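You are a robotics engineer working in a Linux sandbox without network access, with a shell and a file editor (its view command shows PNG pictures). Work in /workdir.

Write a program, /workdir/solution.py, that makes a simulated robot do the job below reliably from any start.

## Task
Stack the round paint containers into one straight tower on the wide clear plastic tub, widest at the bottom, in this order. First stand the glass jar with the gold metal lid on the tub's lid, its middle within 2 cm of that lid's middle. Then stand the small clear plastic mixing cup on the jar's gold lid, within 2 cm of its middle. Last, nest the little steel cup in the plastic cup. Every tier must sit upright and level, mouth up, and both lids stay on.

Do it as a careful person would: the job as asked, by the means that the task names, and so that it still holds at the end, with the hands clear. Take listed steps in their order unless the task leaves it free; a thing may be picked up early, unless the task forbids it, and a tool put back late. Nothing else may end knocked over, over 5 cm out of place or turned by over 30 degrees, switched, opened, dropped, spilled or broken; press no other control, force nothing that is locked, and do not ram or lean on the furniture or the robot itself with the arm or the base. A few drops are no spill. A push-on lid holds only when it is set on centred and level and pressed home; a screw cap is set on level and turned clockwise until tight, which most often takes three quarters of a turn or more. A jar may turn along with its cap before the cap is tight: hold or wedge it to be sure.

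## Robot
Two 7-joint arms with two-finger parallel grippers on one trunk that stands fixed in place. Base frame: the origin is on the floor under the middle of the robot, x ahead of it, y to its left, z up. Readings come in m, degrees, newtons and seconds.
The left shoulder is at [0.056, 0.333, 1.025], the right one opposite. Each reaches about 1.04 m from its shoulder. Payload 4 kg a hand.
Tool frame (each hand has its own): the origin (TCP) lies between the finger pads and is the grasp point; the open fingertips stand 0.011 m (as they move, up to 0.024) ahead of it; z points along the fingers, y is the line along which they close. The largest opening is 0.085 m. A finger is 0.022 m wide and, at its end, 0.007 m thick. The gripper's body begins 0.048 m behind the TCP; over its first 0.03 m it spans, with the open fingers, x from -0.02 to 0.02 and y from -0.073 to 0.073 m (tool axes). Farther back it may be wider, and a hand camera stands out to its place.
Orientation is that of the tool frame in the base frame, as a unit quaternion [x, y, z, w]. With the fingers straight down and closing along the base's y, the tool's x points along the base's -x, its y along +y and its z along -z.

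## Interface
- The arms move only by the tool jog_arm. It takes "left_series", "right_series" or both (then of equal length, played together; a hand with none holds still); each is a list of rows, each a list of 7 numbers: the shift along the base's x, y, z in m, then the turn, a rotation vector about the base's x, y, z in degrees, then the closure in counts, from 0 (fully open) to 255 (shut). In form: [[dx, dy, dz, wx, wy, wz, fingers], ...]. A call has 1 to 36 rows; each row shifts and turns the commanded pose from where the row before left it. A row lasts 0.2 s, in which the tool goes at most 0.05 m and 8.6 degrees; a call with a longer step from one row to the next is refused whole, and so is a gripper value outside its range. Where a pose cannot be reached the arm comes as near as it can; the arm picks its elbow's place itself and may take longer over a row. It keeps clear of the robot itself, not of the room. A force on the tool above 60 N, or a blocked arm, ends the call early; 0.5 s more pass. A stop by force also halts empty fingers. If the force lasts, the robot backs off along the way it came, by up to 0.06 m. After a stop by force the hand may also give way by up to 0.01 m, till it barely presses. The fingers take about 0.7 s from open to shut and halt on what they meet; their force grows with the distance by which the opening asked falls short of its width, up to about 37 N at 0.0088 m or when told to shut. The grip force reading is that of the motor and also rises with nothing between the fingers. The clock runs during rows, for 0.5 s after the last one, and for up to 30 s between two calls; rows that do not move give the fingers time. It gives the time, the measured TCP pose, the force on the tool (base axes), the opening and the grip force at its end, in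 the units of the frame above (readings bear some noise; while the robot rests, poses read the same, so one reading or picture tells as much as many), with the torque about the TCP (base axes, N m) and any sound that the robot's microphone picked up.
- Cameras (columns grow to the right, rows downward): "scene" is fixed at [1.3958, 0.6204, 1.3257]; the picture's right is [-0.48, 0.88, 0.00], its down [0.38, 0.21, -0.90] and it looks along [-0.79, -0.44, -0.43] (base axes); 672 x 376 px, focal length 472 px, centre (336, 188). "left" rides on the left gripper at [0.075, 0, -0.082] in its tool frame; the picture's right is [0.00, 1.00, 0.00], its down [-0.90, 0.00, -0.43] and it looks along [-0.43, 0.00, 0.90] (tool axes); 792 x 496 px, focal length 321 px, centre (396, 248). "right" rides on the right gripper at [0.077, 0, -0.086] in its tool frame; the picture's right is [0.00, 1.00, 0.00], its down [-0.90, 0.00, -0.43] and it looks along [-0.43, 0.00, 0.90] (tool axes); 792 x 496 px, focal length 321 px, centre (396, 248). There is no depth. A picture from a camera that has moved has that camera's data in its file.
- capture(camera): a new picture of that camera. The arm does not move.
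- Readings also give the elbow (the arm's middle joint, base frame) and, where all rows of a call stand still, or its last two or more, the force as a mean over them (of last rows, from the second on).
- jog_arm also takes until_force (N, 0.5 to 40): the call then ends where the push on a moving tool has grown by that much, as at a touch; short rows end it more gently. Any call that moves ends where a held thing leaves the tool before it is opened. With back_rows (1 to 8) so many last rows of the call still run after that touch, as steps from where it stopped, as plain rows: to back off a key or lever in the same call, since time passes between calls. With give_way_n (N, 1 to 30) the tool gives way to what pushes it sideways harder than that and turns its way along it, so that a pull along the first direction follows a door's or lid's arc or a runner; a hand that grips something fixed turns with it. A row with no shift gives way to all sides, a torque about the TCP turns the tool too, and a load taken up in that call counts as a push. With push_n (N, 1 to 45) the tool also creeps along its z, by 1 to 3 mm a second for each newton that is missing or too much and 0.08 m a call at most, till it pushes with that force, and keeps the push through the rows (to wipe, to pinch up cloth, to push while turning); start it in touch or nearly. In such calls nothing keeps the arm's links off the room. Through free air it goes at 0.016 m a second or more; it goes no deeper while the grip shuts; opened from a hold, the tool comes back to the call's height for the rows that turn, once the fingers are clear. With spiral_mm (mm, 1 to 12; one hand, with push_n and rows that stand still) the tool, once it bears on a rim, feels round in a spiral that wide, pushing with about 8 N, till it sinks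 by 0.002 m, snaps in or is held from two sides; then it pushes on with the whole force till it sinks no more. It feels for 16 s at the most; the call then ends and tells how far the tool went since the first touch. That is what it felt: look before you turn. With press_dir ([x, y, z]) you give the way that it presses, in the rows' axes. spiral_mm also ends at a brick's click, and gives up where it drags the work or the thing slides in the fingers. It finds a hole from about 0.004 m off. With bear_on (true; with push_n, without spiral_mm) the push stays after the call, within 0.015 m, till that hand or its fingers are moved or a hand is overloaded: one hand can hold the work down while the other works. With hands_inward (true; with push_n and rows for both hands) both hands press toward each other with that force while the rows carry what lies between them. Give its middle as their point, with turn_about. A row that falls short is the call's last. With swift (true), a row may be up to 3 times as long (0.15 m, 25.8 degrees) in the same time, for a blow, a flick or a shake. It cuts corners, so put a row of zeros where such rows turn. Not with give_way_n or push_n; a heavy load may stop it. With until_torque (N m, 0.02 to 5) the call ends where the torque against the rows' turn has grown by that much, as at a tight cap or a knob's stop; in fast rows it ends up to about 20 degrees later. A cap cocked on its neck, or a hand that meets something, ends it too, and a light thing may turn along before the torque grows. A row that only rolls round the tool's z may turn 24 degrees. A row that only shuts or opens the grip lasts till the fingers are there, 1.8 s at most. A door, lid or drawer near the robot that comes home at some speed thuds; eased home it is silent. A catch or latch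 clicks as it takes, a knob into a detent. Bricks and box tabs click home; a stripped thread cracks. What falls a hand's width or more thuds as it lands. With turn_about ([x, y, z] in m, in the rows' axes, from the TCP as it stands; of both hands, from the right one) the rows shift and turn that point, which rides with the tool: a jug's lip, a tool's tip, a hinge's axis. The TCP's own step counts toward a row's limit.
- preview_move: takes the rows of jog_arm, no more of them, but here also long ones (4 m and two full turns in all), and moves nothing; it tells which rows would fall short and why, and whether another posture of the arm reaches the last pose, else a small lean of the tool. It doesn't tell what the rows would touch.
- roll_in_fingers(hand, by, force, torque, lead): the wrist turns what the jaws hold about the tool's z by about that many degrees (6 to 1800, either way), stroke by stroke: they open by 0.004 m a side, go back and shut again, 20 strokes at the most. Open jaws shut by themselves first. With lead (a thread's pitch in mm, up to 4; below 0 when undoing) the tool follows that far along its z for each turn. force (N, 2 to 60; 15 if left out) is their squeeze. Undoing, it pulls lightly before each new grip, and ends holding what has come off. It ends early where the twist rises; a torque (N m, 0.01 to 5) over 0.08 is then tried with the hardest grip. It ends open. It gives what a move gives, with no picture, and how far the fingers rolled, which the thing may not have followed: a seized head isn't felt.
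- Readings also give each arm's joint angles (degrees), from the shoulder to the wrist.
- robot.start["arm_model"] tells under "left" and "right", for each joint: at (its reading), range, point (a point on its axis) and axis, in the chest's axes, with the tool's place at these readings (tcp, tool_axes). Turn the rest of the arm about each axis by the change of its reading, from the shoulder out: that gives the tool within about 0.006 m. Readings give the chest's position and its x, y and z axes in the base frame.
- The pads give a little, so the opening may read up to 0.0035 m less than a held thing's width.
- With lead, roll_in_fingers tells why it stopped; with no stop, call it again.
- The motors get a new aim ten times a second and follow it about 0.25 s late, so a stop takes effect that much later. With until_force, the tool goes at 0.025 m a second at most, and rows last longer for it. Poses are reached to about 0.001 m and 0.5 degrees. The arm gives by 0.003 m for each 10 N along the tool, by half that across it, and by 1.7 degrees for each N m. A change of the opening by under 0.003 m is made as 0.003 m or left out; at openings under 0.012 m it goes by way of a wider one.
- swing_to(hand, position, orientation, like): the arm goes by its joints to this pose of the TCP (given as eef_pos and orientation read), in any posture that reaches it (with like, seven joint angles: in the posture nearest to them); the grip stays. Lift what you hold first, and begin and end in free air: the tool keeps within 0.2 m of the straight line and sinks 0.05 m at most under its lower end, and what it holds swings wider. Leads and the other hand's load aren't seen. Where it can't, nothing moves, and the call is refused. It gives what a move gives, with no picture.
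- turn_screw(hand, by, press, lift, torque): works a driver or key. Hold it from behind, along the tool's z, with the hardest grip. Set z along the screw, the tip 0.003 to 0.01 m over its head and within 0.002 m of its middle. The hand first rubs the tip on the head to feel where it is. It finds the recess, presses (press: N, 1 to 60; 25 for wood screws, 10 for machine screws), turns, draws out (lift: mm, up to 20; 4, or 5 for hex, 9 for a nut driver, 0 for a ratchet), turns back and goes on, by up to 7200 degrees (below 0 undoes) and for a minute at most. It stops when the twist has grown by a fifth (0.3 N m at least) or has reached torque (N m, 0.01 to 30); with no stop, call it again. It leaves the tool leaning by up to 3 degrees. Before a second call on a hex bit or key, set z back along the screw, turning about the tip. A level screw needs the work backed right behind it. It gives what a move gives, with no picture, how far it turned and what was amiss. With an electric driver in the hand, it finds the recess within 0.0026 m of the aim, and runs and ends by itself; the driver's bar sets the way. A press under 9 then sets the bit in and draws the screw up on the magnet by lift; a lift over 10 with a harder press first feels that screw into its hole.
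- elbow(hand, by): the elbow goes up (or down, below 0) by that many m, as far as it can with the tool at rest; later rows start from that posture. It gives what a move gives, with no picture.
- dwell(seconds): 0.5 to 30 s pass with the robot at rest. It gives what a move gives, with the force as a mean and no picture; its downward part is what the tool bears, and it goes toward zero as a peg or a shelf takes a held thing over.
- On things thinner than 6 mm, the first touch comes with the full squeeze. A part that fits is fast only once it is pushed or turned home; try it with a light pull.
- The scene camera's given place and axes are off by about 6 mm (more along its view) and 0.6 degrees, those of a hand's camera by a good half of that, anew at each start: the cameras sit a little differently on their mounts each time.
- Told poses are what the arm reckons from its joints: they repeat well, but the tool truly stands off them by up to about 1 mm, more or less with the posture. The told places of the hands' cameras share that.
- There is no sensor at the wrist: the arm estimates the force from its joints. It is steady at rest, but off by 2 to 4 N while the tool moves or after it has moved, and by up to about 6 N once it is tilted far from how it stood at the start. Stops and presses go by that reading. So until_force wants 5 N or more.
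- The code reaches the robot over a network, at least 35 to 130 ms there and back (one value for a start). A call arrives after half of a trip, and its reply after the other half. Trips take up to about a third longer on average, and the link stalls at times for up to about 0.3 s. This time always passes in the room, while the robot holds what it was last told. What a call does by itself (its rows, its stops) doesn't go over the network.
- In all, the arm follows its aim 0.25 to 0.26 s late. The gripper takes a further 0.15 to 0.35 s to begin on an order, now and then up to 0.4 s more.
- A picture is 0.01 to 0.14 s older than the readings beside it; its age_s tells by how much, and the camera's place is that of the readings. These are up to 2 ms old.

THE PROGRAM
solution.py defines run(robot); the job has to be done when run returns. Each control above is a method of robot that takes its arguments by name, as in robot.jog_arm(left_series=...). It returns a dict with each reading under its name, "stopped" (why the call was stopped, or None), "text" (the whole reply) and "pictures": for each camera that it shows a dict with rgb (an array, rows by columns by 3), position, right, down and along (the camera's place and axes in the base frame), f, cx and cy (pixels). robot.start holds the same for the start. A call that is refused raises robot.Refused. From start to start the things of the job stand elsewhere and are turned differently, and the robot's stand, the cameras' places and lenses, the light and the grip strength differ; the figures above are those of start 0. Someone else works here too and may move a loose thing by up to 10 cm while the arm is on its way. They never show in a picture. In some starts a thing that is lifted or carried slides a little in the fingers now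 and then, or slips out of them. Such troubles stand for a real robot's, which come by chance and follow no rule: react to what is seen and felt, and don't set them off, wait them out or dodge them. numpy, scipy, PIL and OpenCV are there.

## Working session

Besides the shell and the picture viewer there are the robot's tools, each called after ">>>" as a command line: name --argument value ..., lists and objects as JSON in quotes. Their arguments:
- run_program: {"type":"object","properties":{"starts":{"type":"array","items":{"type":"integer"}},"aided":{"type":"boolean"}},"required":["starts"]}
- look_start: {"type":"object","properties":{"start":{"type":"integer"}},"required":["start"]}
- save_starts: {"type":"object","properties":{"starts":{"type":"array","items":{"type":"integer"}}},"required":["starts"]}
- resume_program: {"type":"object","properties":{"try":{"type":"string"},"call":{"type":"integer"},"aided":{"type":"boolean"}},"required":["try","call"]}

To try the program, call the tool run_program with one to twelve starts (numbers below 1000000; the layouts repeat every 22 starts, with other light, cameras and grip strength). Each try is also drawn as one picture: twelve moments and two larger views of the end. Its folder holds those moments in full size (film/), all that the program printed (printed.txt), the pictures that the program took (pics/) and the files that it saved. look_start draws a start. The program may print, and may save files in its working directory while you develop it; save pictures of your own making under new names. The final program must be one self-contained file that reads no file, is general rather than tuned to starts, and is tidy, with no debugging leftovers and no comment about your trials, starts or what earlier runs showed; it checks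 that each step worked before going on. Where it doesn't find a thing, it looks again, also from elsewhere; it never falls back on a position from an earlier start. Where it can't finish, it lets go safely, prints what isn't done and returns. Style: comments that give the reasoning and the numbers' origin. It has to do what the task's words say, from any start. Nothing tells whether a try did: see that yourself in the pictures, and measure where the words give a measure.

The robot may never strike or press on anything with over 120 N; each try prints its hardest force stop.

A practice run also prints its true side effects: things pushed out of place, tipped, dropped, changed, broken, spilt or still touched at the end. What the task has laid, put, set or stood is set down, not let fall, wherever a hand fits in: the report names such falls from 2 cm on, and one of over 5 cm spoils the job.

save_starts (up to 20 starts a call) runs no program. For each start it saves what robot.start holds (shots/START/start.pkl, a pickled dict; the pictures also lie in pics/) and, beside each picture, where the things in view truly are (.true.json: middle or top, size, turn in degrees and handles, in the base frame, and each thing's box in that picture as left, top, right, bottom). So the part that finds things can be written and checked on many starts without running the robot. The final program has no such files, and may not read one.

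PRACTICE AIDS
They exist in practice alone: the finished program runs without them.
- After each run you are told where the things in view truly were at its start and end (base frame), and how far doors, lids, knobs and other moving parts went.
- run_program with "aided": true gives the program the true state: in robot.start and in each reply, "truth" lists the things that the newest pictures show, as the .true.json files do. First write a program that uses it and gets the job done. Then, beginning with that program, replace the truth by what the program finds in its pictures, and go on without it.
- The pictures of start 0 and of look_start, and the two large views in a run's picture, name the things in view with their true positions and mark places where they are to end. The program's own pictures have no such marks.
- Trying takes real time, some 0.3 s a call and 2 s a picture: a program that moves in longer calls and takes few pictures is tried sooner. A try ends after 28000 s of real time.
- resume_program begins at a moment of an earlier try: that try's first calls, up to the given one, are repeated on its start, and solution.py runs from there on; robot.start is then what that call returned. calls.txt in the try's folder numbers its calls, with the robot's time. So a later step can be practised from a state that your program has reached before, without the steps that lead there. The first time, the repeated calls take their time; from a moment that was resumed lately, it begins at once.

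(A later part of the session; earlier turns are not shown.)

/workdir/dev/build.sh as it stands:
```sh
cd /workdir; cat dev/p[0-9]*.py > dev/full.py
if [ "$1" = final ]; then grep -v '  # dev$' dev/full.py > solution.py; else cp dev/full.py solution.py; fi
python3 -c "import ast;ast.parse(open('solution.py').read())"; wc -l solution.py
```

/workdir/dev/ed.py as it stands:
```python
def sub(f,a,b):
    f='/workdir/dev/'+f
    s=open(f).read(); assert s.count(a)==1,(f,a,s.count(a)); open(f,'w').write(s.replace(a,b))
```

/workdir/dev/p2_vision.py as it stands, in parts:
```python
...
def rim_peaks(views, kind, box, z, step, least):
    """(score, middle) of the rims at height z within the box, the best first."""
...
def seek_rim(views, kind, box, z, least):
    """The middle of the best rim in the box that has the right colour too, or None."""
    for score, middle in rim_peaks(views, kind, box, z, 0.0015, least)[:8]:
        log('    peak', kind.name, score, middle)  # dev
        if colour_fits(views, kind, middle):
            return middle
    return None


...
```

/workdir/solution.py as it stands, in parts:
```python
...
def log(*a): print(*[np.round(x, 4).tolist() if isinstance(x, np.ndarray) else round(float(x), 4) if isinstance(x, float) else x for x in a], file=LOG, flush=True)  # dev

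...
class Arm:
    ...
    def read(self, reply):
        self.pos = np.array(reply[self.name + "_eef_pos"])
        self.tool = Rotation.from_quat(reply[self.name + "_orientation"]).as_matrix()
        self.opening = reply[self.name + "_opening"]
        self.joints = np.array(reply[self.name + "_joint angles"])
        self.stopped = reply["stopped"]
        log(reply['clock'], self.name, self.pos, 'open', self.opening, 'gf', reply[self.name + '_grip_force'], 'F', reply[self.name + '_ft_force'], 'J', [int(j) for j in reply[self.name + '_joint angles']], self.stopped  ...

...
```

```bash
cd /workdir && cat dev/p3_motion.py
```

```text
# ---------------------------------------------------------------------------------- moving

class Arm:
    """One arm: moves to poses in the base frame and takes pictures with its camera."""

    def __init__(self, robot, name):
        self.robot, self.name = robot, name
        self.side = 1 if name == "left" else -1
        self.shoulder = np.array([0.056, 0.333 * self.side, 1.025])
        # Far enough out for the upper arm to lean: upright, it lets joints 1 and 3 wind up.
        self.rest = np.array([0.52, 0.52 * self.side, 1.16]), tool_axes(20 * self.side, 15)
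        self.mount = np.zeros(6)
        self.closure = 0
        self.read(robot.start)
        self.aim = self.pos, self.tool  # the commanded pose, from which rows are counted

    def read(self, reply):
        self.pos = np.array(reply[self.name + "_eef_pos"])
        self.tool = Rotation.from_quat(reply[self.name + "_orientation"]).as_matrix()
        self.opening = reply[self.name + "_opening"]
        self.joints = np.array(reply[self.name + "_joint angles"])
        self.stopped = reply["stopped"]
        log(reply['clock'], self.name, self.pos, 'open', self.opening, 'gf', reply[self.name + '_grip_force'], 'F', reply[self.name + '_ft_force'], 'J', [int(j) for j in reply[self.name + '_joint angles']], self.stopped or '', *[l for l in reply['text'].split('\n') if not l.startswith(('left', 'right', 'chest', 'clock', 'stopped', 'truth'))][:3])  # dev

    def jog(self, rows, **options):
        self.read(self.robot.jog_arm(**{self.name + "_series": rows}, **options))

    def unfold(self):
        """Turn the camera to the top, in the posture with the elbow up and the joints mid-way."""
        pos, tool = self.rest
        swing = dict(hand=self.name, position=pos.tolist(),
                     orientation=Rotation.from_matrix(tool).as_quat().tolist(),
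                     like=[-20 * self.side, 15, 0, 75, 0, 75, 0])
        try:
            self.read(self.robot.swing_to(**swing))
        except self.robot.Refused:  # no way from here: go straight there first, to turn in place
            self.move(pos)
            self.read(self.robot.swing_to(**swing))
        self.aim = self.pos, self.tool

    def wound_up(self):
        """Whether the upper arm or the forearm has rolled far, which soon ends at a stop."""
        return max(abs(self.joints[2]), abs(self.joints[4])) > 80

    def can_follow(self, poses):
        """Whether straight moves reach these poses one after the other."""
        rows = [[*(end - start), *turn_between(before, after), self.closure]
                for (start, before), (end, after) in zip([self.aim] + poses, poses)]
        return "fall short" not in self.robot.preview_move(**{self.name + "_series": rows})["text"]

    def move(self, pos, tool=None, step=0.035, touch=None):
        """Go straight to a pose, by step per row. With touch (N), tell whether it met something."""
        tool = self.aim[1] if tool is None else tool
        shift, turn = pos - self.aim[0], turn_between(self.aim[1], tool)
        count = int(max(np.linalg.norm(shift) / step, np.linalg.norm(turn) / 6)) + 1
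        # Half rows at both ends soften the start and the stop for what is held.
        shares = np.array([0.5] + [1.0] * (count - 1) + [0.5]) / count
        rows = [[*(share * shift), *(share * turn), self.closure] for share in shares]
        for first in range(0, len(rows), 36):
            self.jog(rows[first:first + 36], **({"until_force": touch} if touch else {}))
            if self.stopped:
                break
        off, lag = np.linalg.norm(pos - self.pos), np.linalg.norm(turn_between(self.tool, tool))
        arrived = not self.stopped and off < 0.006 and lag < 3
        self.aim = (pos, tool) if arrived else (self.pos, self.tool)
        if arrived or (touch and self.stopped and "left the tool" not in self.stopped):
            return not arrived
        if not self.stopped and off < np.linalg.norm(shift) / 2:  # a long move may just lag
            return self.move(pos, tool, step, touch)
        raise Setback(f"the {self.name} arm's move ended early ({self.stopped or 'out of reach'})")

    def settle(self, pos, within=0.0005):
        """Moves end up to a millimetre off; nudge the tool till the reading is right."""
        for _ in range(4):
            if np.linalg.norm(pos - self.pos) < within:
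                break
            self.aim = self.pos, self.aim[1]
            self.move(pos)

    def open_to(self, opening):
        self.closure = int(round(255 * (1 - opening / 0.085)))
        self.jog([[0, 0, 0, 0, 0, 0, self.closure]] * 2)

    def look(self):
        reply = self.robot.capture(camera=self.name)  # dev
        SHOTS.append(dict(tag=getattr(self, 'tag', ''), cam=self.name, pos=self.pos.tolist(), rot=self.tool.tolist(), opening=self.opening, truth=reply.get('truth'), mount=self.mount.tolist())); json.dump(SHOTS, open('shots.json', 'w'))  # dev
        log('  look', len(SHOTS) - 1, *[(t['name'][:7], t['centre'], t['tilt']) for t in reply.get('truth') or [] if t['name'] in ("waste jar's lid", "plastic mixing cup", "small steel mixing cup")])  # dev
        return View(reply["pictures"][self.name], self.pos, self.tool, self.opening, self.mount)  # dev
        picture = self.robot.capture(camera=self.name)["pictures"][self.name]
        return View(picture, self.pos, self.tool, self.opening, self.mount)

    # By the arm model, the wrist is 0.31 m behind the TCP, and the upper arm and forearm are
    # 0.421 and 0.314 m long: the wrist gets 0.735 m from the shoulder, and 0.25 m near it.
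    def stretch(self, pos, tool):
        return np.linalg.norm(pos - 0.31 * tool[:, 2] - self.shoulder)

    def raised(self, pos, tool, z):
        """The point over pos at height z, drawn toward the shoulder if it is out of reach."""
        pos = np.array([pos[0], pos[1], z])
        inward = (self.shoulder - pos) * (1, 1, 0) / apart(self.shoulder, pos)
        while self.stretch(pos, tool) > 0.715 and apart(self.shoulder, pos) > 0.3:
            pos = pos + 0.005 * inward
        return pos

    def clearance(self, pos, tool, opening, columns):
        """The gap between each column (x, y, radius, top) and the hand and forearm, as balls."""
        balls = hand_balls(opening)
        wrist, span = pos - 0.31 * tool[:, 2], self.stretch(pos, tool)
        along = (wrist - self.shoulder) / span
        across = (UP - along[2] * along) / np.hypot(*along[:2])
        out = (0.421 ** 2 - 0.314 ** 2 + span ** 2) / (2 * span)
        elbow = self.shoulder + out * along + np.sqrt(max(0.421 ** 2 - out ** 2, 0)) * across
        middles = np.vstack([pos + balls[:, :3] @ tool.T, np.linspace(wrist, elbow, 7)])[:, None]
        radii = np.r_[balls[:, 3], [0.055] * 7][:, None]
        beside = np.linalg.norm(middles[..., :2] - columns[:, :2], axis=2) - columns[:, 2]
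        over = middles[..., 2] - columns[:, 3]
        return (np.hypot(np.maximum(beside, 0), np.maximum(over, 0)) - radii).min(0)


def hand_balls(opening):
    """Balls (x, y, z, radius) in the tool frame that together enclose the hand and the wrist."""
    balls = [(0, side * y, z, radius) for side in (1, -1) for y, z, radius in
             ((opening / 2 + 0.005, 0.01, 0.014), (0.055, -0.04, 0.024), (0.05, -0.08, 0.026))]
    balls += [(0.078, 0, -0.095, 0.025), (-0.04, 0, -0.098, 0.028)]  # camera, box opposite
    balls += [(0, 0, -back, 0.048) for back in (0.11, 0.16, 0.21, 0.26, 0.31)]
    return np.array(balls)


def rim_in_tool(kind, tilt):
    """Where the rim's middle should lie in the tool frame, with the fingers at tilt to its axis."""
    sin, cos = np.sin(np.radians(tilt)), np.cos(np.radians(tilt))
    mouth = np.array([sin, 0, -cos])
    if kind is JAR:
        # By the glass, as deep as the palm (0.048 m behind the TCP) lets the near edge come.
        # Beyond 90 degrees that is the foot's edge, which only a jar on its side offers.
        deep = min((0.044 - kind.radius * abs(sin)) / abs(cos), 0.04)
        return (deep if cos > 0 else kind.height - deep) * mouth
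    if kind is CUP:
        # Its rim at the upper part of the pads, with room to slide before it is lost.
        return np.array([0, 0, 0.007]) + 0.007 * mouth
    # The fingers do not fit into the plastic cup, so they take only the steel cup's top 13 mm.
    # With less than 6 mm of pad beyond the rim, it squirts off the pads' rounded corners.
    beyond = 0.013 / (sin + cos)
    return np.array([beyond - 0.011, 0, tip_ahead(2 * kind.radius) - beyond])


def fingers_under_tcp(tool, opening):
    """How far the fingertips' lowest corner hangs under the TCP."""
    return np.abs(tool[2]) @ (0.011, opening / 2 + 0.007, tip_ahead(opening))
```

```bash
cd /workdir && cat dev/p4_job.py
```

```text
# ---------------------------------------------------------------------------------- the job

# Survey poses of the left hand (x, y, z, yaw, tilt), mirrored for the right one. They cover
# AREA from 0.4 m up, and their different headings are what reveals the cameras' mounts.
SURVEY = ((0.60, 0.32, 1.10, 35, 30), (0.75, 0.20, 1.10, 0, 40),
          (0.65, 0.14, 1.10, -35, 45), (0.51, 0.16, 1.13, 0, 12))


class Job:
    def __init__(self, robot):
        self.arms = [Arm(robot, "left"), Arm(robot, "right")]
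        self.rim = dict.fromkeys((TUB, JAR, CUP, STEEL, POT))  # last seen middles of the rims
        self.clutter = []
        self.first_views = []
        self.shifts = [0.0, 0.06, -0.06, 0.15] * 2  # of the viewpoints, for each further survey
        self.tried = Counter()  # grasps used so far: another try should take another one
        self.load = None

    # ------------------------------------------------------------------ what stands where

    def due(self, kind):
        """Its Lie in the finished tower."""
        return Lie(self.rim[BELOW[kind]] + kind.rise * UP)

    def stacked(self, kind):
        """Whether it was last seen on the tier below, safely inside the 2 cm allowed."""
        rim, below = self.rim[kind], self.rim[BELOW[kind]]
        return (rim is not None and below is not None and apart(rim, below) < 0.013
                and abs(rim[2] - below[2] - kind.rise) < 0.008)

    def remaining(self):
        return list(itertools.dropwhile(self.stacked, BELOW))

    def lost(self, kinds):
        return [kind for kind in kinds if self.rim[kind] is None]

    def survey(self, shift=0.0):
        """Pictures of the whole bench, by hand; shift moves the viewpoints for a new search."""
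        views = []
        for arm in self.arms:
            views.append([])
            arm.tag = 'survey'  # dev
            for x, y, z, yaw, tilt in SURVEY:
                tool = tool_axes(yaw * arm.side, tilt)
                arm.move(arm.raised((x, (y + shift) * arm.side), tool, z), tool)
                views[-1].append(arm.look())
            arm.tag = ''  # dev
            arm.move(*arm.rest)
        return views

    def locate(self, views, kinds, least):
        """Find these kinds upright in survey pictures: on the tier below, else on the bench."""
        for kind in kinds:
            below = self.rim.get(BELOW.get(kind))
            rim = None
            if below is not None:
                rim = self.seen_on(views, kind, below)
            if rim is None:
                rim = seek_rim(views, kind, AREA, BENCH + kind.height, least)
            self.rim[kind] = rim
            log('LOCATE', kind.name, rim)  # dev

    def seen_on(self, views, kind, below):
        """Its rim's middle if it stands on the tier below, whose colour then shows round it."""
        peaks = rim_peaks(views, kind, around(below, 0.03), below[2] + kind.rise, 0.001, CLEAR_RIM)
        if peaks and (kind is not STEEL or colour_fits(views, kind, peaks[0][1])):
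            return peaks[0][1]
        return None

    def prepare(self):
        # The hand that is farther out has the free way, and it then makes room for the other.
        for arm in sorted(self.arms, key=lambda arm: -arm.pos[1] * arm.side):
            arm.unfold()
        views = self.survey()
        for arm, mount in zip(self.arms, fit_mounts(views)):
            arm.mount = mount
            log('MOUNT', mount)  # dev
        self.first_views = sum(views, [])
        self.locate(self.first_views, self.rim, FAINT_RIM)
        found = [rim for rim in self.rim.values() if rim is not None]
        self.clutter = dark_clutter(self.first_views, found) if found else []
        log('CLUTTER', len(self.clutter), np.array(self.clutter)[::8, :2].round(2) if self.clutter else '')  # dev

    def search(self, kinds):
        """Look over the bench again, each time from other places, for what is not accounted for."""
        if not self.shifts:
            raise Stuck("cannot find the " + " and the ".join(kind.name for kind in kinds))
        for arm in self.arms:
            self.withdraw(arm)
        views = sum(self.survey(self.shifts.pop(0)), [])
        self.locate(views, kinds, CLEAR_RIM)
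        # A jar on its side can pass for a faint upright rim, so those are tried last.
        lie = seek_fallen_jar(views, self.first_views) if JAR in self.lost(kinds) else None
        if lie:
            print("the jar has fallen over")
            self.pick_up_fallen_jar(lie, bare_spots(views))
        else:
            self.locate(views, self.lost(kinds), FAINT_RIM)

    def look(self, arm):
        """A picture in which what the hand holds is marked as hiding the view."""
        view = arm.look()
        if self.load:
            kind, rim = self.load.kind, self.load_rim()
            view.screens.append(np.vstack([rim + (kind.radius + 0.001) * circle(24),
                                           rim + kind.foot * circle(24) - kind.height * UP]))
        return view

    def sight(self, arm, kind):
        """Measure its rim again. If it is not where it was, someone moved it: look round."""
        was, (start, tool) = self.rim[kind], arm.aim
        view = self.look(arm)
        rim = measure_rim(view, kind, was)
        # It goes 0.1 m at most, but may then be behind the fingers: draw back, and to the sides.
        for aside in (None, 0.0, 0.09, -0.09):
            if rim is not None:
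                break
            if aside is not None:
                height = max(start[2], self.travel_height(tool))
                arm.move(arm.raised(arm.aim[0], tool, height))
                arm.move(arm.raised(start - 0.13 * ahead(tool) + aside * tool[:, 1], tool, height))
                view = self.look(arm)
            rough = seek_rim([view], kind, around(was, 0.13), was[2], FAINT_RIM)
            rim = None if rough is None else measure_rim(view, kind, rough)
        self.rim[kind] = rim
        if rim is None:
            raise Setback(f"the {kind.name} is not where it was seen")
        return apart(rim, was)

    # ------------------------------------------------------------------ choosing the grasp

    def best_hold(self, arm, kind, lie, tilt):
        """The roomiest and easiest Hold on it at this tilt; its cost is infinite with none."""
        rim, yaw = lie
        known = [(*other[:2], k.radius, other[2]) for k, other in self.rim.items()
                 if other is not None and k is not kind
                 and not (apart(other, rim) < k.radius and other[2] < rim[2] + 0.01)]
        columns = np.array([(*rim[:2], 1.0, BENCH)] + known + self.clutter)  # the bench first
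        certainty = np.r_[0, np.ones(len(known)), np.full(len(self.clutter), 0.2)]
        straight = np.degrees(np.arctan2(*(rim - arm.shoulder)[1::-1]))
        if yaw is None:
            frame, most_turn = [heading(straight), heading(straight + 90), UP], 71
        else:  # on its side it dictates the wrist's turn, so more of that is allowed
            frame, most_turn = [-UP, heading(yaw + 90), heading(yaw)], 130
        holds = [Hold(np.inf, None, None, tilt)]
        for spin in range(-180, 180, 10):  # about its axis
            tool = np.column_stack(frame) @ tool_axes(spin, tilt)
            turn = np.degrees(np.arccos(np.clip(ahead(tool) @ heading(straight), -1, 1)))
            pos = rim - tool @ rim_in_tool(kind, tilt)
            hover = pos + 0.06 * UP
            spans = [arm.stretch(p, tool) for p in (pos, hover)]
            if (turn > most_turn or min(spans) < 0.29 or max(spans) > 0.727
                    or pos[2] - fingers_under_tcp(tool, kind.gape) < BENCH + 0.005):
                continue
            way_in = (hover + arm.raised(pos, tool, max(hover[2], BENCH + 0.3))) / 2
            gaps = np.minimum(*(arm.clearance(p, tool, kind.gape, columns) for p in (pos, way_in)))
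            crowding = certainty * (np.maximum(0.04 - gaps, 0) / 0.014) ** 3
            strain = (3.2 * (turn / most_turn) ** 2 + 20 * tool[2, 1] ** 2
                      + (max(max(spans) - 0.66, 0) / 0.04) ** 2)
            if gaps[0] > 0.002:
                holds.append(Hold(strain + crowding.max(), pos, tool, tilt))
        return min(holds, key=lambda hold: hold.cost)

    def plan(self, kind):
        """The arm and Hold for taking it. The tilt must suit the tower too; the yaw may change."""
        lies = Lie(self.rim[kind]), self.due(kind)
        options = []
        for arm, tilt in itertools.product(self.arms, range(20, 66, 5)):
            taking, placing = (self.best_hold(arm, kind, lie, tilt) for lie in lies)
            # Near a tilt of 30 degrees the camera looks straight down.
            options.append((taking.cost + placing.cost + ((tilt - 30) / 15) ** 2
                            + self.tried[kind, arm, tilt], arm, taking))
        cost, arm, hold = min(options, key=lambda option: option[0])
        if not np.isfinite(cost):
            raise Stuck(f"the {kind.name} or the tower is out of reach")
        log('PLAN', kind.name, cost, arm.name, hold.tilt, np.degrees(np.arctan2(*ahead(hold.tool)[1::-1])))  # dev
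        self.tried[kind, arm, hold.tilt] += 1
        return arm, hold

    def plan_fallen_jar(self, lie, spots):
        """The arm, the Hold on the lying jar, and the Lie and Hold with which to put it down.

        Fingers that come from the side of its lid can stand it up. Where the arms cannot reach
        round that far, it is first laid down again in a way that lets them.
        """
        spots = sorted(spots, key=lambda spot: apart(spot, lie.rim))[:16]
        goals = [(0, Lie(spot + JAR.height * UP)) for spot in spots]
        for spot, yaw in itertools.product(spots, (-90, -45, 0, 45, 90)):
            goal = lying(spot + JAR.radius * UP, yaw)
            later = min(self.best_hold(arm, JAR, goal, 50).cost for arm in self.arms)
            goals.append((15 + later, goal))  # a second pick weighs like a hand 5 mm from a thing
        options = []
        for arm, tilt in itertools.product(self.arms, range(-150, 151, 10)):
            taking = self.best_hold(arm, JAR, lie, tilt)
            for later, goal in goals:
                if np.isfinite(taking.cost + later):
                    laying = self.best_hold(arm, JAR, goal, tilt)
                    cost = (taking.cost + laying.cost + later + 3 * apart(lie.rim, goal.rim)
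                            + self.tried[JAR, arm, tilt])
                    if np.isfinite(cost):
                        options.append((cost, arm, taking, goal, laying))
        for cost, arm, taking, goal, laying in sorted(options, key=lambda option: option[0])[:300]:
            high = [(arm.raised(hold.pos, hold.tool, self.travel_height(hold.tool) + 0.08),
                     hold.tool) for hold in (taking, laying)]
            if arm.can_follow([high[0], (taking.pos, taking.tool), *high,
                               (laying.pos, laying.tool), high[1], arm.rest]):
                self.tried[JAR, arm, taking.tilt] += 1
                log('PLANF', cost, arm.name, taking.tilt, taking.cost, taking.tool[:, 2], *lie, '->', *goal, laying.cost, laying.tool[:, 2], len(options))  # dev
                return arm, taking, goal, laying
            log('  no path', cost, arm.name, taking.tilt, *goal)  # dev
        raise Stuck("the fallen jar is out of reach")

    # ------------------------------------------------------------------ getting about

    def load_rim(self):
        return self.load.arm.pos + self.load.arm.tool @ self.load.rim

    def travel_height(self, tool):
        """TCP height at which the hand and its load pass 0.03 m over everything."""
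        top = max([BENCH + 0.135] + [rim[2] for kind, rim in self.rim.items() if rim is not None
                                     and not (self.load and kind is self.load.kind)])
        hang = (hand_balls(0.085) @ (*-tool[2], 1)).max()
        if self.load:
            hang = max(hang, self.load.kind.height - (tool @ self.load.rim)[2])
        return top + 0.03 + hang

    def travel(self, arm, pos, tool):
        """Up, across over everything, and down to a pose."""
        height = max(self.travel_height(arm.aim[1]), self.travel_height(tool))
        if arm.aim[0][2] < height - 0.005:
            arm.move(arm.raised(*arm.aim, height), step=0.025)
        if pos[2] < height - 0.005:
            arm.move(arm.raised(pos, tool, height), tool)
        arm.move(pos, tool)

    def withdraw(self, arm):
        """Take the hand to its resting place, and unwind the arm if need be."""
        try:
            if apart(arm.pos, arm.rest[0]) > 0.01:
                self.travel(arm, *arm.rest)
        except Setback:
            # A joint at its stop bars the straight way. A swing may sink 0.05 m, so rise first.
            arm.move(arm.raised(*arm.aim, self.travel_height(arm.aim[1]) + 0.05))
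            arm.unfold()
        if arm.wound_up():
            arm.unfold()

    # ------------------------------------------------------------------ taking and placing

    def approach(self, arm, kind, hold):
        """Bring the open fingers round it, looking three times. False if it was moved meanwhile."""
        tool, offset = hold.tool, hold.pos - self.rim[kind]
        clear = fingers_under_tcp(tool, kind.gape) - offset[2]  # the tips are then at rim height
        arm.open_to(kind.gape)
        self.travel(arm, self.rim[kind] + offset + (clear + 0.04) * UP, tool)
        for height in (0.04, 0.012):
            before = arm.aim[0]
            if self.sight(arm, kind) > 0.008 or np.linalg.norm(arm.aim[0] - before) > 0.001:
                return False
            if height > 0.02:
                arm.move(self.rim[kind] + offset + (clear + 0.012) * UP, step=0.015)
        pos = self.rim[kind] + offset
        arm.move(pos + (clear + 0.006) * UP)
        if arm.move(pos, step=0.005, touch=7):
            arm.move(arm.pos + 0.04 * UP)
            return False
        arm.settle(pos, 0.0007 if kind is STEEL else 0.0015)
        rim = measure_rim(arm.look(), kind, self.rim[kind], reach=0.006, least=FAINT_RIM)
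        if rim is None or apart(rim, self.rim[kind]) > 0.003:
            arm.move(pos + (clear + 0.04) * UP, step=0.015)
            return False
        return True

    def grip(self, arm, kind, lie):
        """Close the fingers on it, which centres it between the pads, and lift it a little."""
        arm.open_to(kind.squeeze)
        self.load = Load(arm, kind, (lie.rim - arm.pos) @ arm.tool * (1, 0, 1), lie, arm.aim[1])
        if not -0.007 < arm.opening - 2 * kind.radius < 0.003:
            raise Setback(f"the fingers closed to {arm.opening:.3f} m on the {kind.name}")
        arm.move(arm.aim[0] + 0.03 * UP, step=0.012)

    def check_load(self):
        """Measure how it lies in the fingers now; tell how far it has slid down since last time."""
        arm, kind, expected = self.load.arm, self.load.kind, self.load_rim()
        rim = measure_rim(arm.look(), kind, expected, sunk=np.arange(-0.004, 0.041, 0.002))
        if rim is None or arm.opening < kind.squeeze + 0.002:
            raise Setback(f"the {kind.name} is not in the fingers as it should be")
        self.load = self.load._replace(rim=(rim - arm.pos) @ arm.tool)
        return expected[2] - rim[2]

    def take(self, kind):
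        for _ in range(4):
            arm, hold = self.plan(kind)
            for other in self.arms:
                if other is not arm or other.wound_up():
                    self.withdraw(other)
            if self.approach(arm, kind, hold):
                break
        else:
            raise Setback(f"the fingers did not get round the {kind.name}")
        self.grip(arm, kind, Lie(self.rim[kind]))
        if self.check_load() > 0.005:
            raise Setback(f"the {kind.name} slid in the fingers")
        return arm, hold.tilt

    def set_down(self, lie):
        """Lower the load till it rests that way, and let go."""
        arm, kind = self.load.arm, self.load.kind
        pos = lie.rim - arm.tool @ self.load.rim
        arm.settle(np.array([*pos[:2], arm.aim[0][2]]), 0.0015)
        # By touch all the way, as it may have slid. At 1 mm a row, the 0.25 s by which the stop
        # is late adds only 4 N. The arm gives, so the touch shows up to 6 mm late.
        borne = arm.move(pos - 0.012 * UP, step=0.001, touch=5)
        if not borne and lie.rim[2] > BENCH + kind.height + 0.01:
            raise Setback(f"nothing bears the {kind.name} where the tower was seen")
        self.release(lie)

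    def nest(self, mouth):
        """Lower the steel cup into the plastic one till the fingertips are just over its rim."""
        arm = self.load.arm
        pos = mouth - arm.tool @ self.load.rim
        # 1.5 mm allow for the arm's error in height: touching fingers would drag the light cup.
        pos[2] = mouth[2] + fingers_under_tcp(arm.aim[1], arm.opening) + 0.0015
        arm.move(pos + 0.018 * UP, step=0.012)
        arm.settle(pos + 0.018 * UP, 0.001)
        arm.move(pos + 0.002 * UP, step=0.004)
        arm.settle(pos + 0.002 * UP, 0.0008)
        arm.move(pos, step=0.001)
        arm.settle(pos, 0.0004)
        log('NEST err', (arm.pos - pos) * 1000); arm.look()  # dev
        arm.open_to(arm.opening + 0.001)  # barely open, the pads keep it level as it sinks
        self.release(Lie(mouth))

    def release(self, lie):
        """Open the fingers and lift them clear of what they held."""
        arm, kind = self.load.arm, self.load.kind
        self.rim[kind] = lie.rim if lie.yaw is None else None
        arm.open_to(kind.gape)
        self.load = None
        clear = lie.rim[2] + fingers_under_tcp(arm.tool, kind.gape) + 0.03
        arm.move(arm.aim[0] + max(clear - arm.pos[2], 0.02) * UP, step=0.012)

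    def place(self, arm, kind, tilt):
        below = BELOW[kind]
        for _ in range(4):
            tool = self.best_hold(arm, kind, self.due(kind), tilt).tool
            if tool is None:
                raise Setback(f"the {below.name} is now out of this grasp's reach")
            # Stop short of the tower, so that the camera sees its top past the load.
            over = self.rim[below] + (kind.height + 0.015) * UP - tool @ self.load.rim
            stop = over - {JAR: 0.11, CUP: 0.07, STEEL: 0.05}[kind] * ahead(tool)
            self.travel(arm, stop, tool)
            if self.sight(arm, below) < 0.02 and np.linalg.norm(arm.aim[0] - stop) < 0.001:
                break
        else:
            raise Setback(f"the {below.name} does not stay where it was seen")
        self.check_load()
        over = self.rim[below] + (kind.height + 0.015) * UP - arm.tool @ self.load.rim
        if over[2] > arm.aim[0][2] + 0.004:  # it has slid down: first make up for that
            arm.move(np.array([*arm.aim[0][:2], over[2]]))
        arm.move(over, step=0.02)
        if kind is STEEL:
            self.nest(self.rim[below])
        else:
            self.set_down(self.due(kind))

    def inspect(self, arm, kind):
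        """Look at the new top of the tower: it must show at the height and place that is due."""
        below = BELOW[kind]
        view = arm.look()
        self.rim[kind] = measure_rim(view, kind, self.due(kind).rim, reach=0.02)
        if kind is STEEL:
            self.rim[CUP] = measure_rim(view, CUP, self.rim[CUP], reach=0.02)
        log('RESULT', kind.name, self.rim[kind], self.rim[below])  # dev
        if not self.stacked(kind):
            raise Setback(f"the {kind.name} does not stand on the {below.name} as it should")

    # ------------------------------------------------------------------ when things go wrong

    def pick_up_fallen_jar(self, lie, spots):
        """Take the lying jar and stand it on a bare spot, or lay it there more handily."""
        arm, taking, goal, laying = self.plan_fallen_jar(lie, spots)
        arm.open_to(JAR.gape)
        self.travel(arm, taking.pos + 0.085 * UP, taking.tool)
        seen = lie
        if taking.tool[2, 0] > -0.55:  # else the camera is underneath, and only touch can tell
            score, seen = fit_outline(edge_maps([arm.look()], 1.5), lie)
            log('SEEN', score, *seen, ((seen.rim - lie.rim) * 1000).round(1))  # dev
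            if score < 0.08:  # one view makes about half the score of a survey
                raise Setback("the fallen jar is not where it was seen")
        turn = Rotation.from_euler("z", seen.yaw - lie.yaw, degrees=True).as_matrix()
        pos = seen.rim + turn @ (taking.pos - lie.rim)
        arm.move(pos + 0.065 * UP, turn @ taking.tool)
        if arm.move(pos, step=0.005, touch=7):
            raise Setback("the fingers did not get round the fallen jar")
        self.grip(arm, JAR, seen)
        self.travel(arm, goal.rim + 0.025 * UP - laying.tool @ self.load.rim, laying.tool)
        self.set_down(goal)
        self.withdraw(arm)

    def recover(self):
        """After a setback: put back whatever is still held, and get the hands out of the way."""
        load = self.load
        if load and load.arm.opening > load.kind.squeeze + 0.002:
            if apart(load.source.rim, self.load_rim()) > 0.02:
                over = load.source.rim + 0.045 * UP - load.source_tool @ load.rim
                self.travel(load.arm, over, load.source_tool)
            self.set_down(load.source)
        elif load:
            self.rim[load.kind] = self.load = None
        for arm in self.arms:
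            self.withdraw(arm)
            arm.open_to(0.085)

    def advance(self):
        """Do the next step: find what is needed for it, or else put the next tier on."""
        kind = self.remaining()[0]
        lost = self.lost(k for k in self.rim if k in (TUB, BELOW[kind], kind))
        if lost:
            self.search(lost)
        else:
            arm, tilt = self.take(kind)
            self.place(arm, kind, tilt)
            self.inspect(arm, kind)

    def build(self):
        self.prepare()
        failed = False
        for _ in range(20):  # three steps at best; a fall costs up to four more
            if not self.remaining():
                return
            try:
                if failed:
                    self.recover()
                failed = False
                self.advance()
            except Setback as setback:
                print(f"{setback}; trying again")
                log('SETBACK', setback)  # dev
                failed = True
        if self.remaining():
            raise Stuck("too many tries went wrong")


def run(robot):
    job = Job(robot)
    try:
        job.build()
    except (Setback, Stuck, robot.Refused) as trouble:
        print(f"stopping: {trouble}")
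    try:
        job.recover()
    except (Setback, robot.Refused) as trouble:
        print(f"could not withdraw: {trouble}")
    for kind in job.remaining():
        print(f"not done: the {kind.name} is not on the {BELOW[kind].name}")
    print([(t['name'][:7], t['tilt']) for t in robot.capture(camera='scene').get('truth') or [] if 'mixing' in t['name']])  # dev
```

```bash
cd /workdir && sh dev/build.sh; cat dev/x_topple.py >> solution.py; python3 -c "import ast;ast.parse(open('solution.py').read())"; ls runs | tail -3
```

```text
1108 solution.py
025_start85
025_start86
025_start87
```

>>> run_program --starts '[44,47,49,52]' --aided true

```text
start 44: the program ran to its end; ended at 320 s after 162 calls; force stops 0; side effects: none; picture: runs/026_start44/film.png
truly, at the start (base frame, m): waste paint jar middle [0.616, 0.068, 0.85], turned -111.0 degrees; rinsing tub's lid middle [0.764, 0.06, 0.887], turned -65.0 degrees; plastic mixing cup middle [0.606, 0.447, 0.821], turned 132.0 degrees; waste jar's lid middle [0.616, 0.068, 0.897], turned -111.0 degrees; small steel mixing cup middle [1.001, 0.207, 0.81], turned 122.0 degrees
truly, at the end (base frame, m): waste paint jar middle [0.763, 0.06, 0.938], turned -92.0 degrees; rinsing tub's lid middle [0.764, 0.06, 0.887], turned -65.0 degrees; plastic mixing cup middle [0.765, 0.061, 1.012], turned 95.0 degrees; waste jar's lid middle [0.763, 0.06, 0.985], turned -92.0 degrees; small steel mixing cup middle [0.765, 0.061, 1.02], turned 96.0 degrees
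truly, parts that move: airbrush's paint lever turns from 0 (shut) to 22 (open) degrees: -0 at the start, -0 to -0 on the way, -0 at the end
[('waste p', 90), ('plastic', 0), ('small s', 0)]
the jar has fallen over
[('plastic', 0), ('small s', 4)]

start 47: the program ran to its end; ended at 94 s after 38 calls; force stops 0; side effects: waste jar tipped; picture: runs/026_start47/film.png
truly, at the start (base frame, m): waste paint jar middle [0.81, -0.239, 0.85], turned -25.0 degrees; rinsing tub's lid middle [0.719, -0.002, 0.887], turned 81.0 degrees; plastic mixing cup middle [0.596, 0.101, 0.821], turned -33.0 degrees; waste jar's lid middle [0.81, -0.239, 0.897], turned -25.0 degrees; small steel mixing cup middle [0.676, -0.102, 0.81], turned 87.0 degrees; rinsing tub middle [0.719, -0.002, 0.843], turned 81.0 degrees
truly, at the end (base frame, m): waste paint jar middle [0.822, -0.323, 0.836], turned 8.0 degrees; rinsing tub's lid middle [0.719, -0.002, 0.887], turned 81.0 degrees; plastic mixing cup middle [0.596, 0.101, 0.821], turned -33.0 degrees; waste jar's lid middle [0.829, -0.369, 0.836], turned 8.0 degrees; small steel mixing cup middle [0.676, -0.102, 0.81], turned 87.0 degrees
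stopping: the right arm's move ended early (stopped in row 4 (right hand): the held thing left the tool; the commanded pose is now the measured one)
not done: the jar is not on the tub
not done: the plastic cup is not on the jar
not done: the steel cup is not on the plastic cup
[('plastic', 0), ('small s', 0)]

start 49: the program ran to its end; ended at 342 s after 164 calls; force stops 0; side effects: none; picture: runs/026_start49/film.png
truly, at the start (base frame, m): waste paint jar middle [0.465, -0.314, 0.85], turned 143.0 degrees; rinsing tub's lid middle [0.523, -0.048, 0.887], turned -97.0 degrees; plastic mixing cup middle [0.574, 0.071, 0.821], turned 156.0 degrees; waste jar's lid middle [0.465, -0.314, 0.897], turned 143.0 degrees; small steel mixing cup middle [0.847, 0.177, 0.81], turned -31.0 degrees; rinsing tub middle [0.523, -0.048, 0.843], turned -97.0 degrees
truly, at the end (base frame, m): waste paint jar middle [0.522, -0.048, 0.938], turned -133.0 degrees; rinsing tub's lid middle [0.523, -0.048, 0.887], turned -97.0 degrees; plastic mixing cup middle [0.522, -0.048, 1.012], turned 174.0 degrees; waste jar's lid middle [0.522, -0.048, 0.985], turned -133.0 degrees; small steel mixing cup middle [0.522, -0.048, 1.024], turned -58.0 degrees; sponge middle [0.75, -0.49, 0.816]; sanding block middle [0.755, 0.64, 0.815], turned -78.0 degrees
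truly, parts that move: airbrush trigger slides from 0 (shut) to 2 (open) mm: -0 at the start, -0 to -0 on the way, -0 at the end; outlet pressure needle turns from -135 (shut) to 135 (open) degrees: -63 at the start, -63 to -63 on the way, -63 at the end
[('waste p', 90), ('plastic', 0), ('small s', 0)]
the jar has fallen over
[('plastic', 0), ('small s', 0)]

start 52: the program ran to its end; ended at 328 s after 169 calls; force stops 0; side effects: none; picture: runs/026_start52/film.png
truly, at the start (base frame, m): waste paint jar middle [0.47, -0.061, 0.85], turned -7.0 degrees; rinsing tub's lid middle [0.515, 0.047, 0.887], turned -87.0 degrees; plastic mixing cup middle [0.662, 0.276, 0.821], turned -84.0 degrees; waste jar's lid middle [0.47, -0.061, 0.897], turned -7.0 degrees; small steel mixing cup middle [0.845, 0.19, 0.81], turned 15.0 degrees; rinsing tub middle [0.515, 0.047, 0.843], turned -87.0 degrees
truly, at the end (base frame, m): waste paint jar middle [0.513, 0.048, 0.938], turned -36.0 degrees; rinsing tub's lid middle [0.515, 0.047, 0.887], turned -87.0 degrees; plastic mixing cup middle [0.513, 0.047, 1.012], turned -111.0 degrees; waste jar's lid middle [0.513, 0.048, 0.985], turned -36.0 degrees; small steel mixing cup middle [0.512, 0.047, 1.02], turned -3.0 degrees; sponge middle [0.75, -0.49, 0.816]; sanding block middle [0.755, 0.64, 0.815], turned -78.0 degrees
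truly, parts that move: airbrush trigger slides from 0 (shut) to 2 (open) mm: -0 at the start, -0 to -0 on the way, -0 at the end
[('waste p', 90), ('plastic', 0), ('small s', 0)]
the jar has fallen over
[('plastic', 0), ('small s', 4)]
```

```bash
cd /workdir && ls runs/026_start47; tail -22 runs/026_start47/log.txt | cut -c1-260
```

```text
calls.txt
film
film.png
log.txt
pics
printed.txt
shots.json
solution.py
PLAN jar 0.0 right 30 7.177
70.3 right [0.5191, -0.5196, 1.1592] open 0.0851 gf 0.1 F [2.1, 1.9, 0.2] J [-17, 14, 8, 71, -3, 80, 5] 
74.5 right [0.8074, -0.2383, 0.9888] open 0.0851 gf 0.0 F [0.9, 0.4, 0.0] J [6, 44, -1, 59, 1, 47, 0] 
75.4 right [0.8078, -0.2384, 0.9571] open 0.0851 gf 0.0 F [0.3, -0.3, 3.3] J [6, 45, -1, 62, 1, 42, 0] 
  look 8 ('plastic', [0.596, 0.101, 0.821], 0) ('waste j', [0.81, -0.239, 0.897], 0) ('small s', [0.676, -0.102, 0.81], 0)
    rim jar 0.4826 [0.8097, -0.2389, 0.903] [1.2, -0.6, 0.0]
76.7 right [0.809, -0.2387, 0.9295] open 0.0851 gf 0.0 F [2.6, 0.2, 1.9] J [6, 47, -1, 64, 1, 38, 0] 
  look 9 ('plastic', [0.596, 0.101, 0.821], 0) ('waste j', [0.81, -0.239, 0.897], 0) ('small s', [0.676, -0.102, 0.81], 0)
    rim jar 0.4925 [0.8097, -0.2383, 0.903] [0.0, 0.6, 0.0]
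77.8 right [0.809, -0.2386, 0.9237] open 0.0851 gf 0.0 F [1.8, -0.1, 1.7] J [6, 47, -1, 64, 1, 37, 0] 
80.7 right [0.8088, -0.2379, 0.8731] open 0.0851 gf 0.0 F [1.7, -0.3, 1.8] J [6, 50, 0, 68, 1, 31, 0] 
  look 10 ('plastic', [0.596, 0.101, 0.821], 0) ('waste j', [0.81, -0.239, 0.897], 0) ('small s', [0.676, -0.102, 0.81], 0)
    rim jar 0.4576 [0.8097, -0.2388, 0.903] [0.1, -0.5, 0.0]
83.2 right [0.8089, -0.2382, 0.8734] open 0.0711 gf 33.0 F [1.5, -0.5, 3.1] J [6, 50, 0, 68, 1, 31, 0] 
84.7 right [0.809, -0.2376, 0.9023] open 0.0711 gf 32.8 F [1.2, 0.1, -1.6] J [6, 48, -1, 66, 1, 35, 0] 
  look 11 ('plastic', [0.596, 0.101, 0.821], 0) ('waste j', [0.81, -0.237, 0.926], 0) ('small s', [0.676, -0.102, 0.81], 0)
    rim jar 0.4535 [0.8097, -0.2372, 0.9299] [0.0, 0.1, -2.0]
87.0 right [0.8093, -0.2376, 0.9726] open 0.0504 gf 0.0 F [1.0, 1.1, -0.1] J [6, 44, -1, 60, 1, 44, 0] stopped in row 4 (right hand): the held thing left the tool; the commanded pose is now the measured one
87.9 left [0.5197, 0.52, 1.159] open 0.0851 gf 0.1 F [-0.5, 1.1, 0.6] J [-35, 15, -18, 70, 5, 79, -1] 
88.9 right [0.809, -0.2376, 0.9885] open 0.0504 gf 0.1 F [1.7, 0.0, -0.6] J [6, 44, -1, 58, 1, 47, 0] 
92.2 right [0.5192, -0.52, 1.1605] open 0.0504 gf 0.0 F [0.8, 1.2, -0.8] J [-17, 14, 8, 71, -3, 79, 5] 
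93.9 right [0.5193, -0.5196, 1.1602] open 0.0851 gf 0.0 F [1.0, 0.9, -0.6] J [-17, 14, 8, 71, -3, 79, 5] 
```

View /workdir/runs/026_start47/film.png

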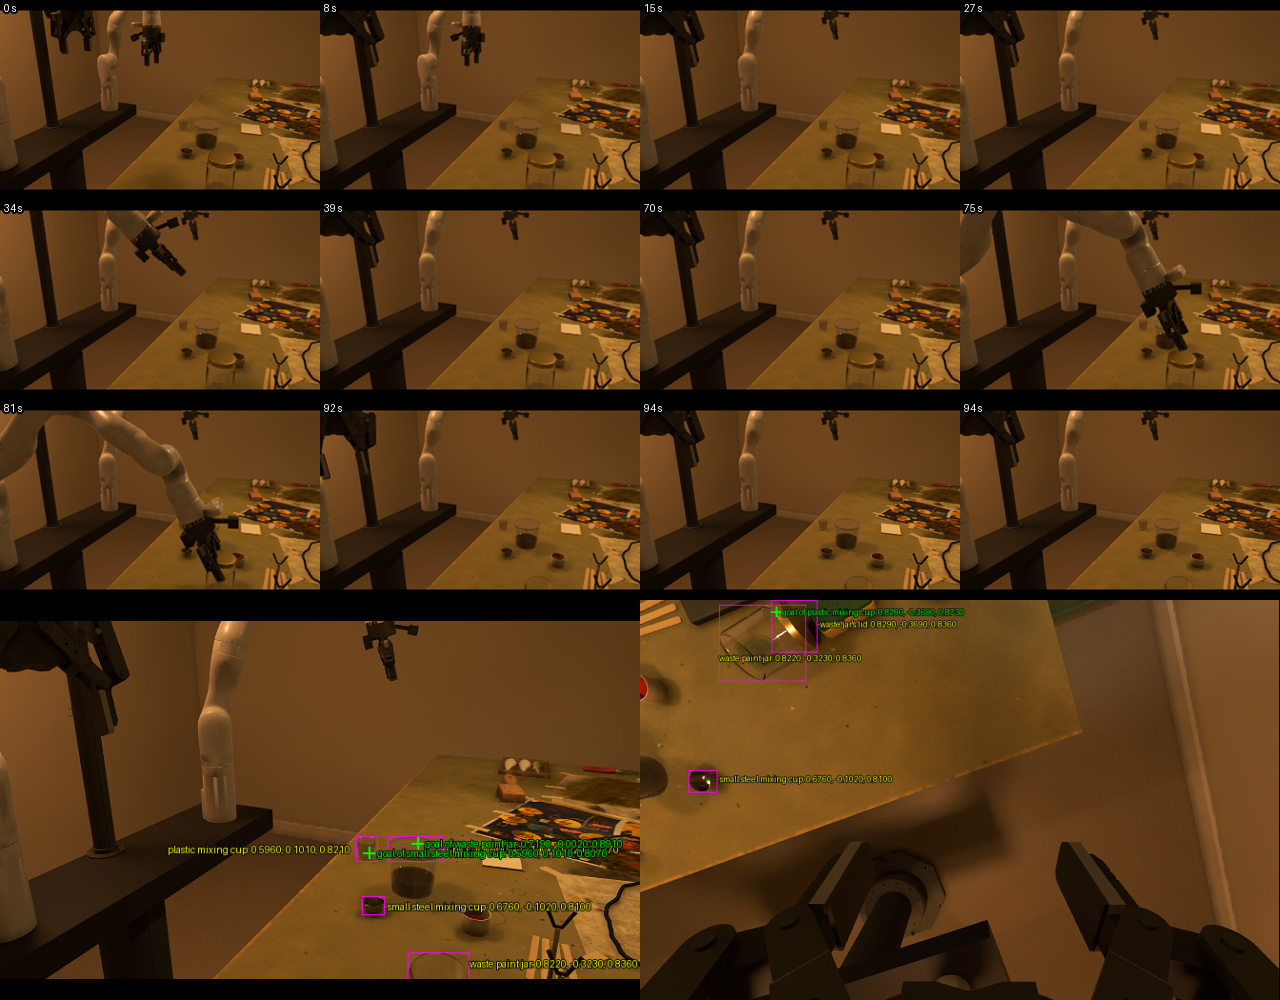

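```bash
cd /workdir && sh dev/build.sh final && awk 'length>100{print FILENAME": "FNR": "length}' solution.py; grep -nE "log\(|json|open\(|truth|SHOTS|\.tag|time\." solution.py; python3 - <<'E'
import ast, re
src=open('solution.py').read(); t=ast.parse(src)
names=set()
for n in ast.walk(t):
    if isinstance(n,(ast.FunctionDef,ast.ClassDef)): names.add(n.name)
for n in t.body:
    if isinstance(n,ast.Assign):
        for x in ast.walk(n.targets[0]):
            if isinstance(x,ast.Name): names.add(x.id)
    if isinstance(n,(ast.Import,ast.ImportFrom)):
        for a in n.names: names.add(a.asname or a.name)
for k in sorted(names):
    c=len(re.findall(r'\b'+k+r'\b',src))
    if c<2: print('unused',k)
# unused locals / params
for f in ast.walk(t):
    if isinstance(f,ast.FunctionDef):
        st={x.id for x in ast.walk(f) if isinstance(x,ast.Name) and isinstance(x.ctx,ast.Store)}|{a.arg for a in f.args.args}
        ld={x.id for x in ast.walk(f) if isinstance(x,ast.Name) and isinstance(x.ctx,ast.Load)}
        u=st-ld-{'_','self'}
        if u: print(f.name,u)
attrs=set(re.findall(r'self\.(\w+)\s*(?:,|=)',src))
for a in attrs:
    if len(re.findall(r'\.'+a+r'\b',src))<2: print('attr',a)
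E
grep -nE "#|\"\"\"" solution.py | grep -iE "start|trial|run|tried|earlier|seen " 
```

```text
1083 solution.py
103:    """A hand camera's picture, with the camera's place and the hand's state at that time."""
194:        grey = np.log(view.colours(points).sum(2) + 30)
221:    grey = np.log(np.mean([v.rgb.sum(2) for v in views], axis=0) + 30)
275:    gx, gy = np.gradient(cv2.GaussianBlur(np.log(rgb + 25), (0, 0), 1.0), axis=(0, 1))
331:        shown, colour = view.visible(points), np.log(view.colours(points) + 5)
425:    colours = [np.log(view.colours(ends) + 5) for view in views if view.visible(ends).all()]
453:        colour = cv2.GaussianBlur(np.log(view.colours(points) + 25), (0, 0), 1.0)
914:        """Measure how it lies in the fingers now; tell how far it has slid down since last time."""
unused run
seek_rim {'score'}
63:    """Distance between two points as seen from above."""
306:    return np.where(seen > 0.25, votes / (seen + 0.2), 0)  # a short arc proves little
431:    """How the jar lies on the bench, or None. What the earlier views show as well is clutter."""
487:        if max(rows.stop - rows.start, cols.stop - cols.start) * step < 0.2:  # else floor or print
548:        # Half rows at both ends soften the start and the stop for what is held.
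651:        self.rim = dict.fromkeys((TUB, JAR, CUP, STEEL, POT))  # last seen middles of the rims
655:        self.tried = Counter()  # grasps used so far: another try should take another one
665:        """Whether it was last seen on the tier below, safely inside the 2 cm allowed."""
726:        # A jar on its side can pass for a faint upright rim, so those are tried last.
```

```bash
cd /workdir/dev && python3 - <<'E'
from ed import sub
sub('p2_vision.py', """    for score, middle in rim_peaks(views, kind, box, z, 0.0015, least)[:8]:
        log('    peak', kind.name, score, middle)  # dev""", """    for _, middle in rim_peaks(views, kind, box, z, 0.0015, least)[:8]:
        log('    peak', kind.name, _, middle)  # dev""")
E
cd /workdir && sh dev/build.sh final && md5sum solution.py && cp solution.py dev/final_v1.py
```

```text
1083 solution.py
3e2b02ae964042817c16db3fbb0cea4d  solution.py
```

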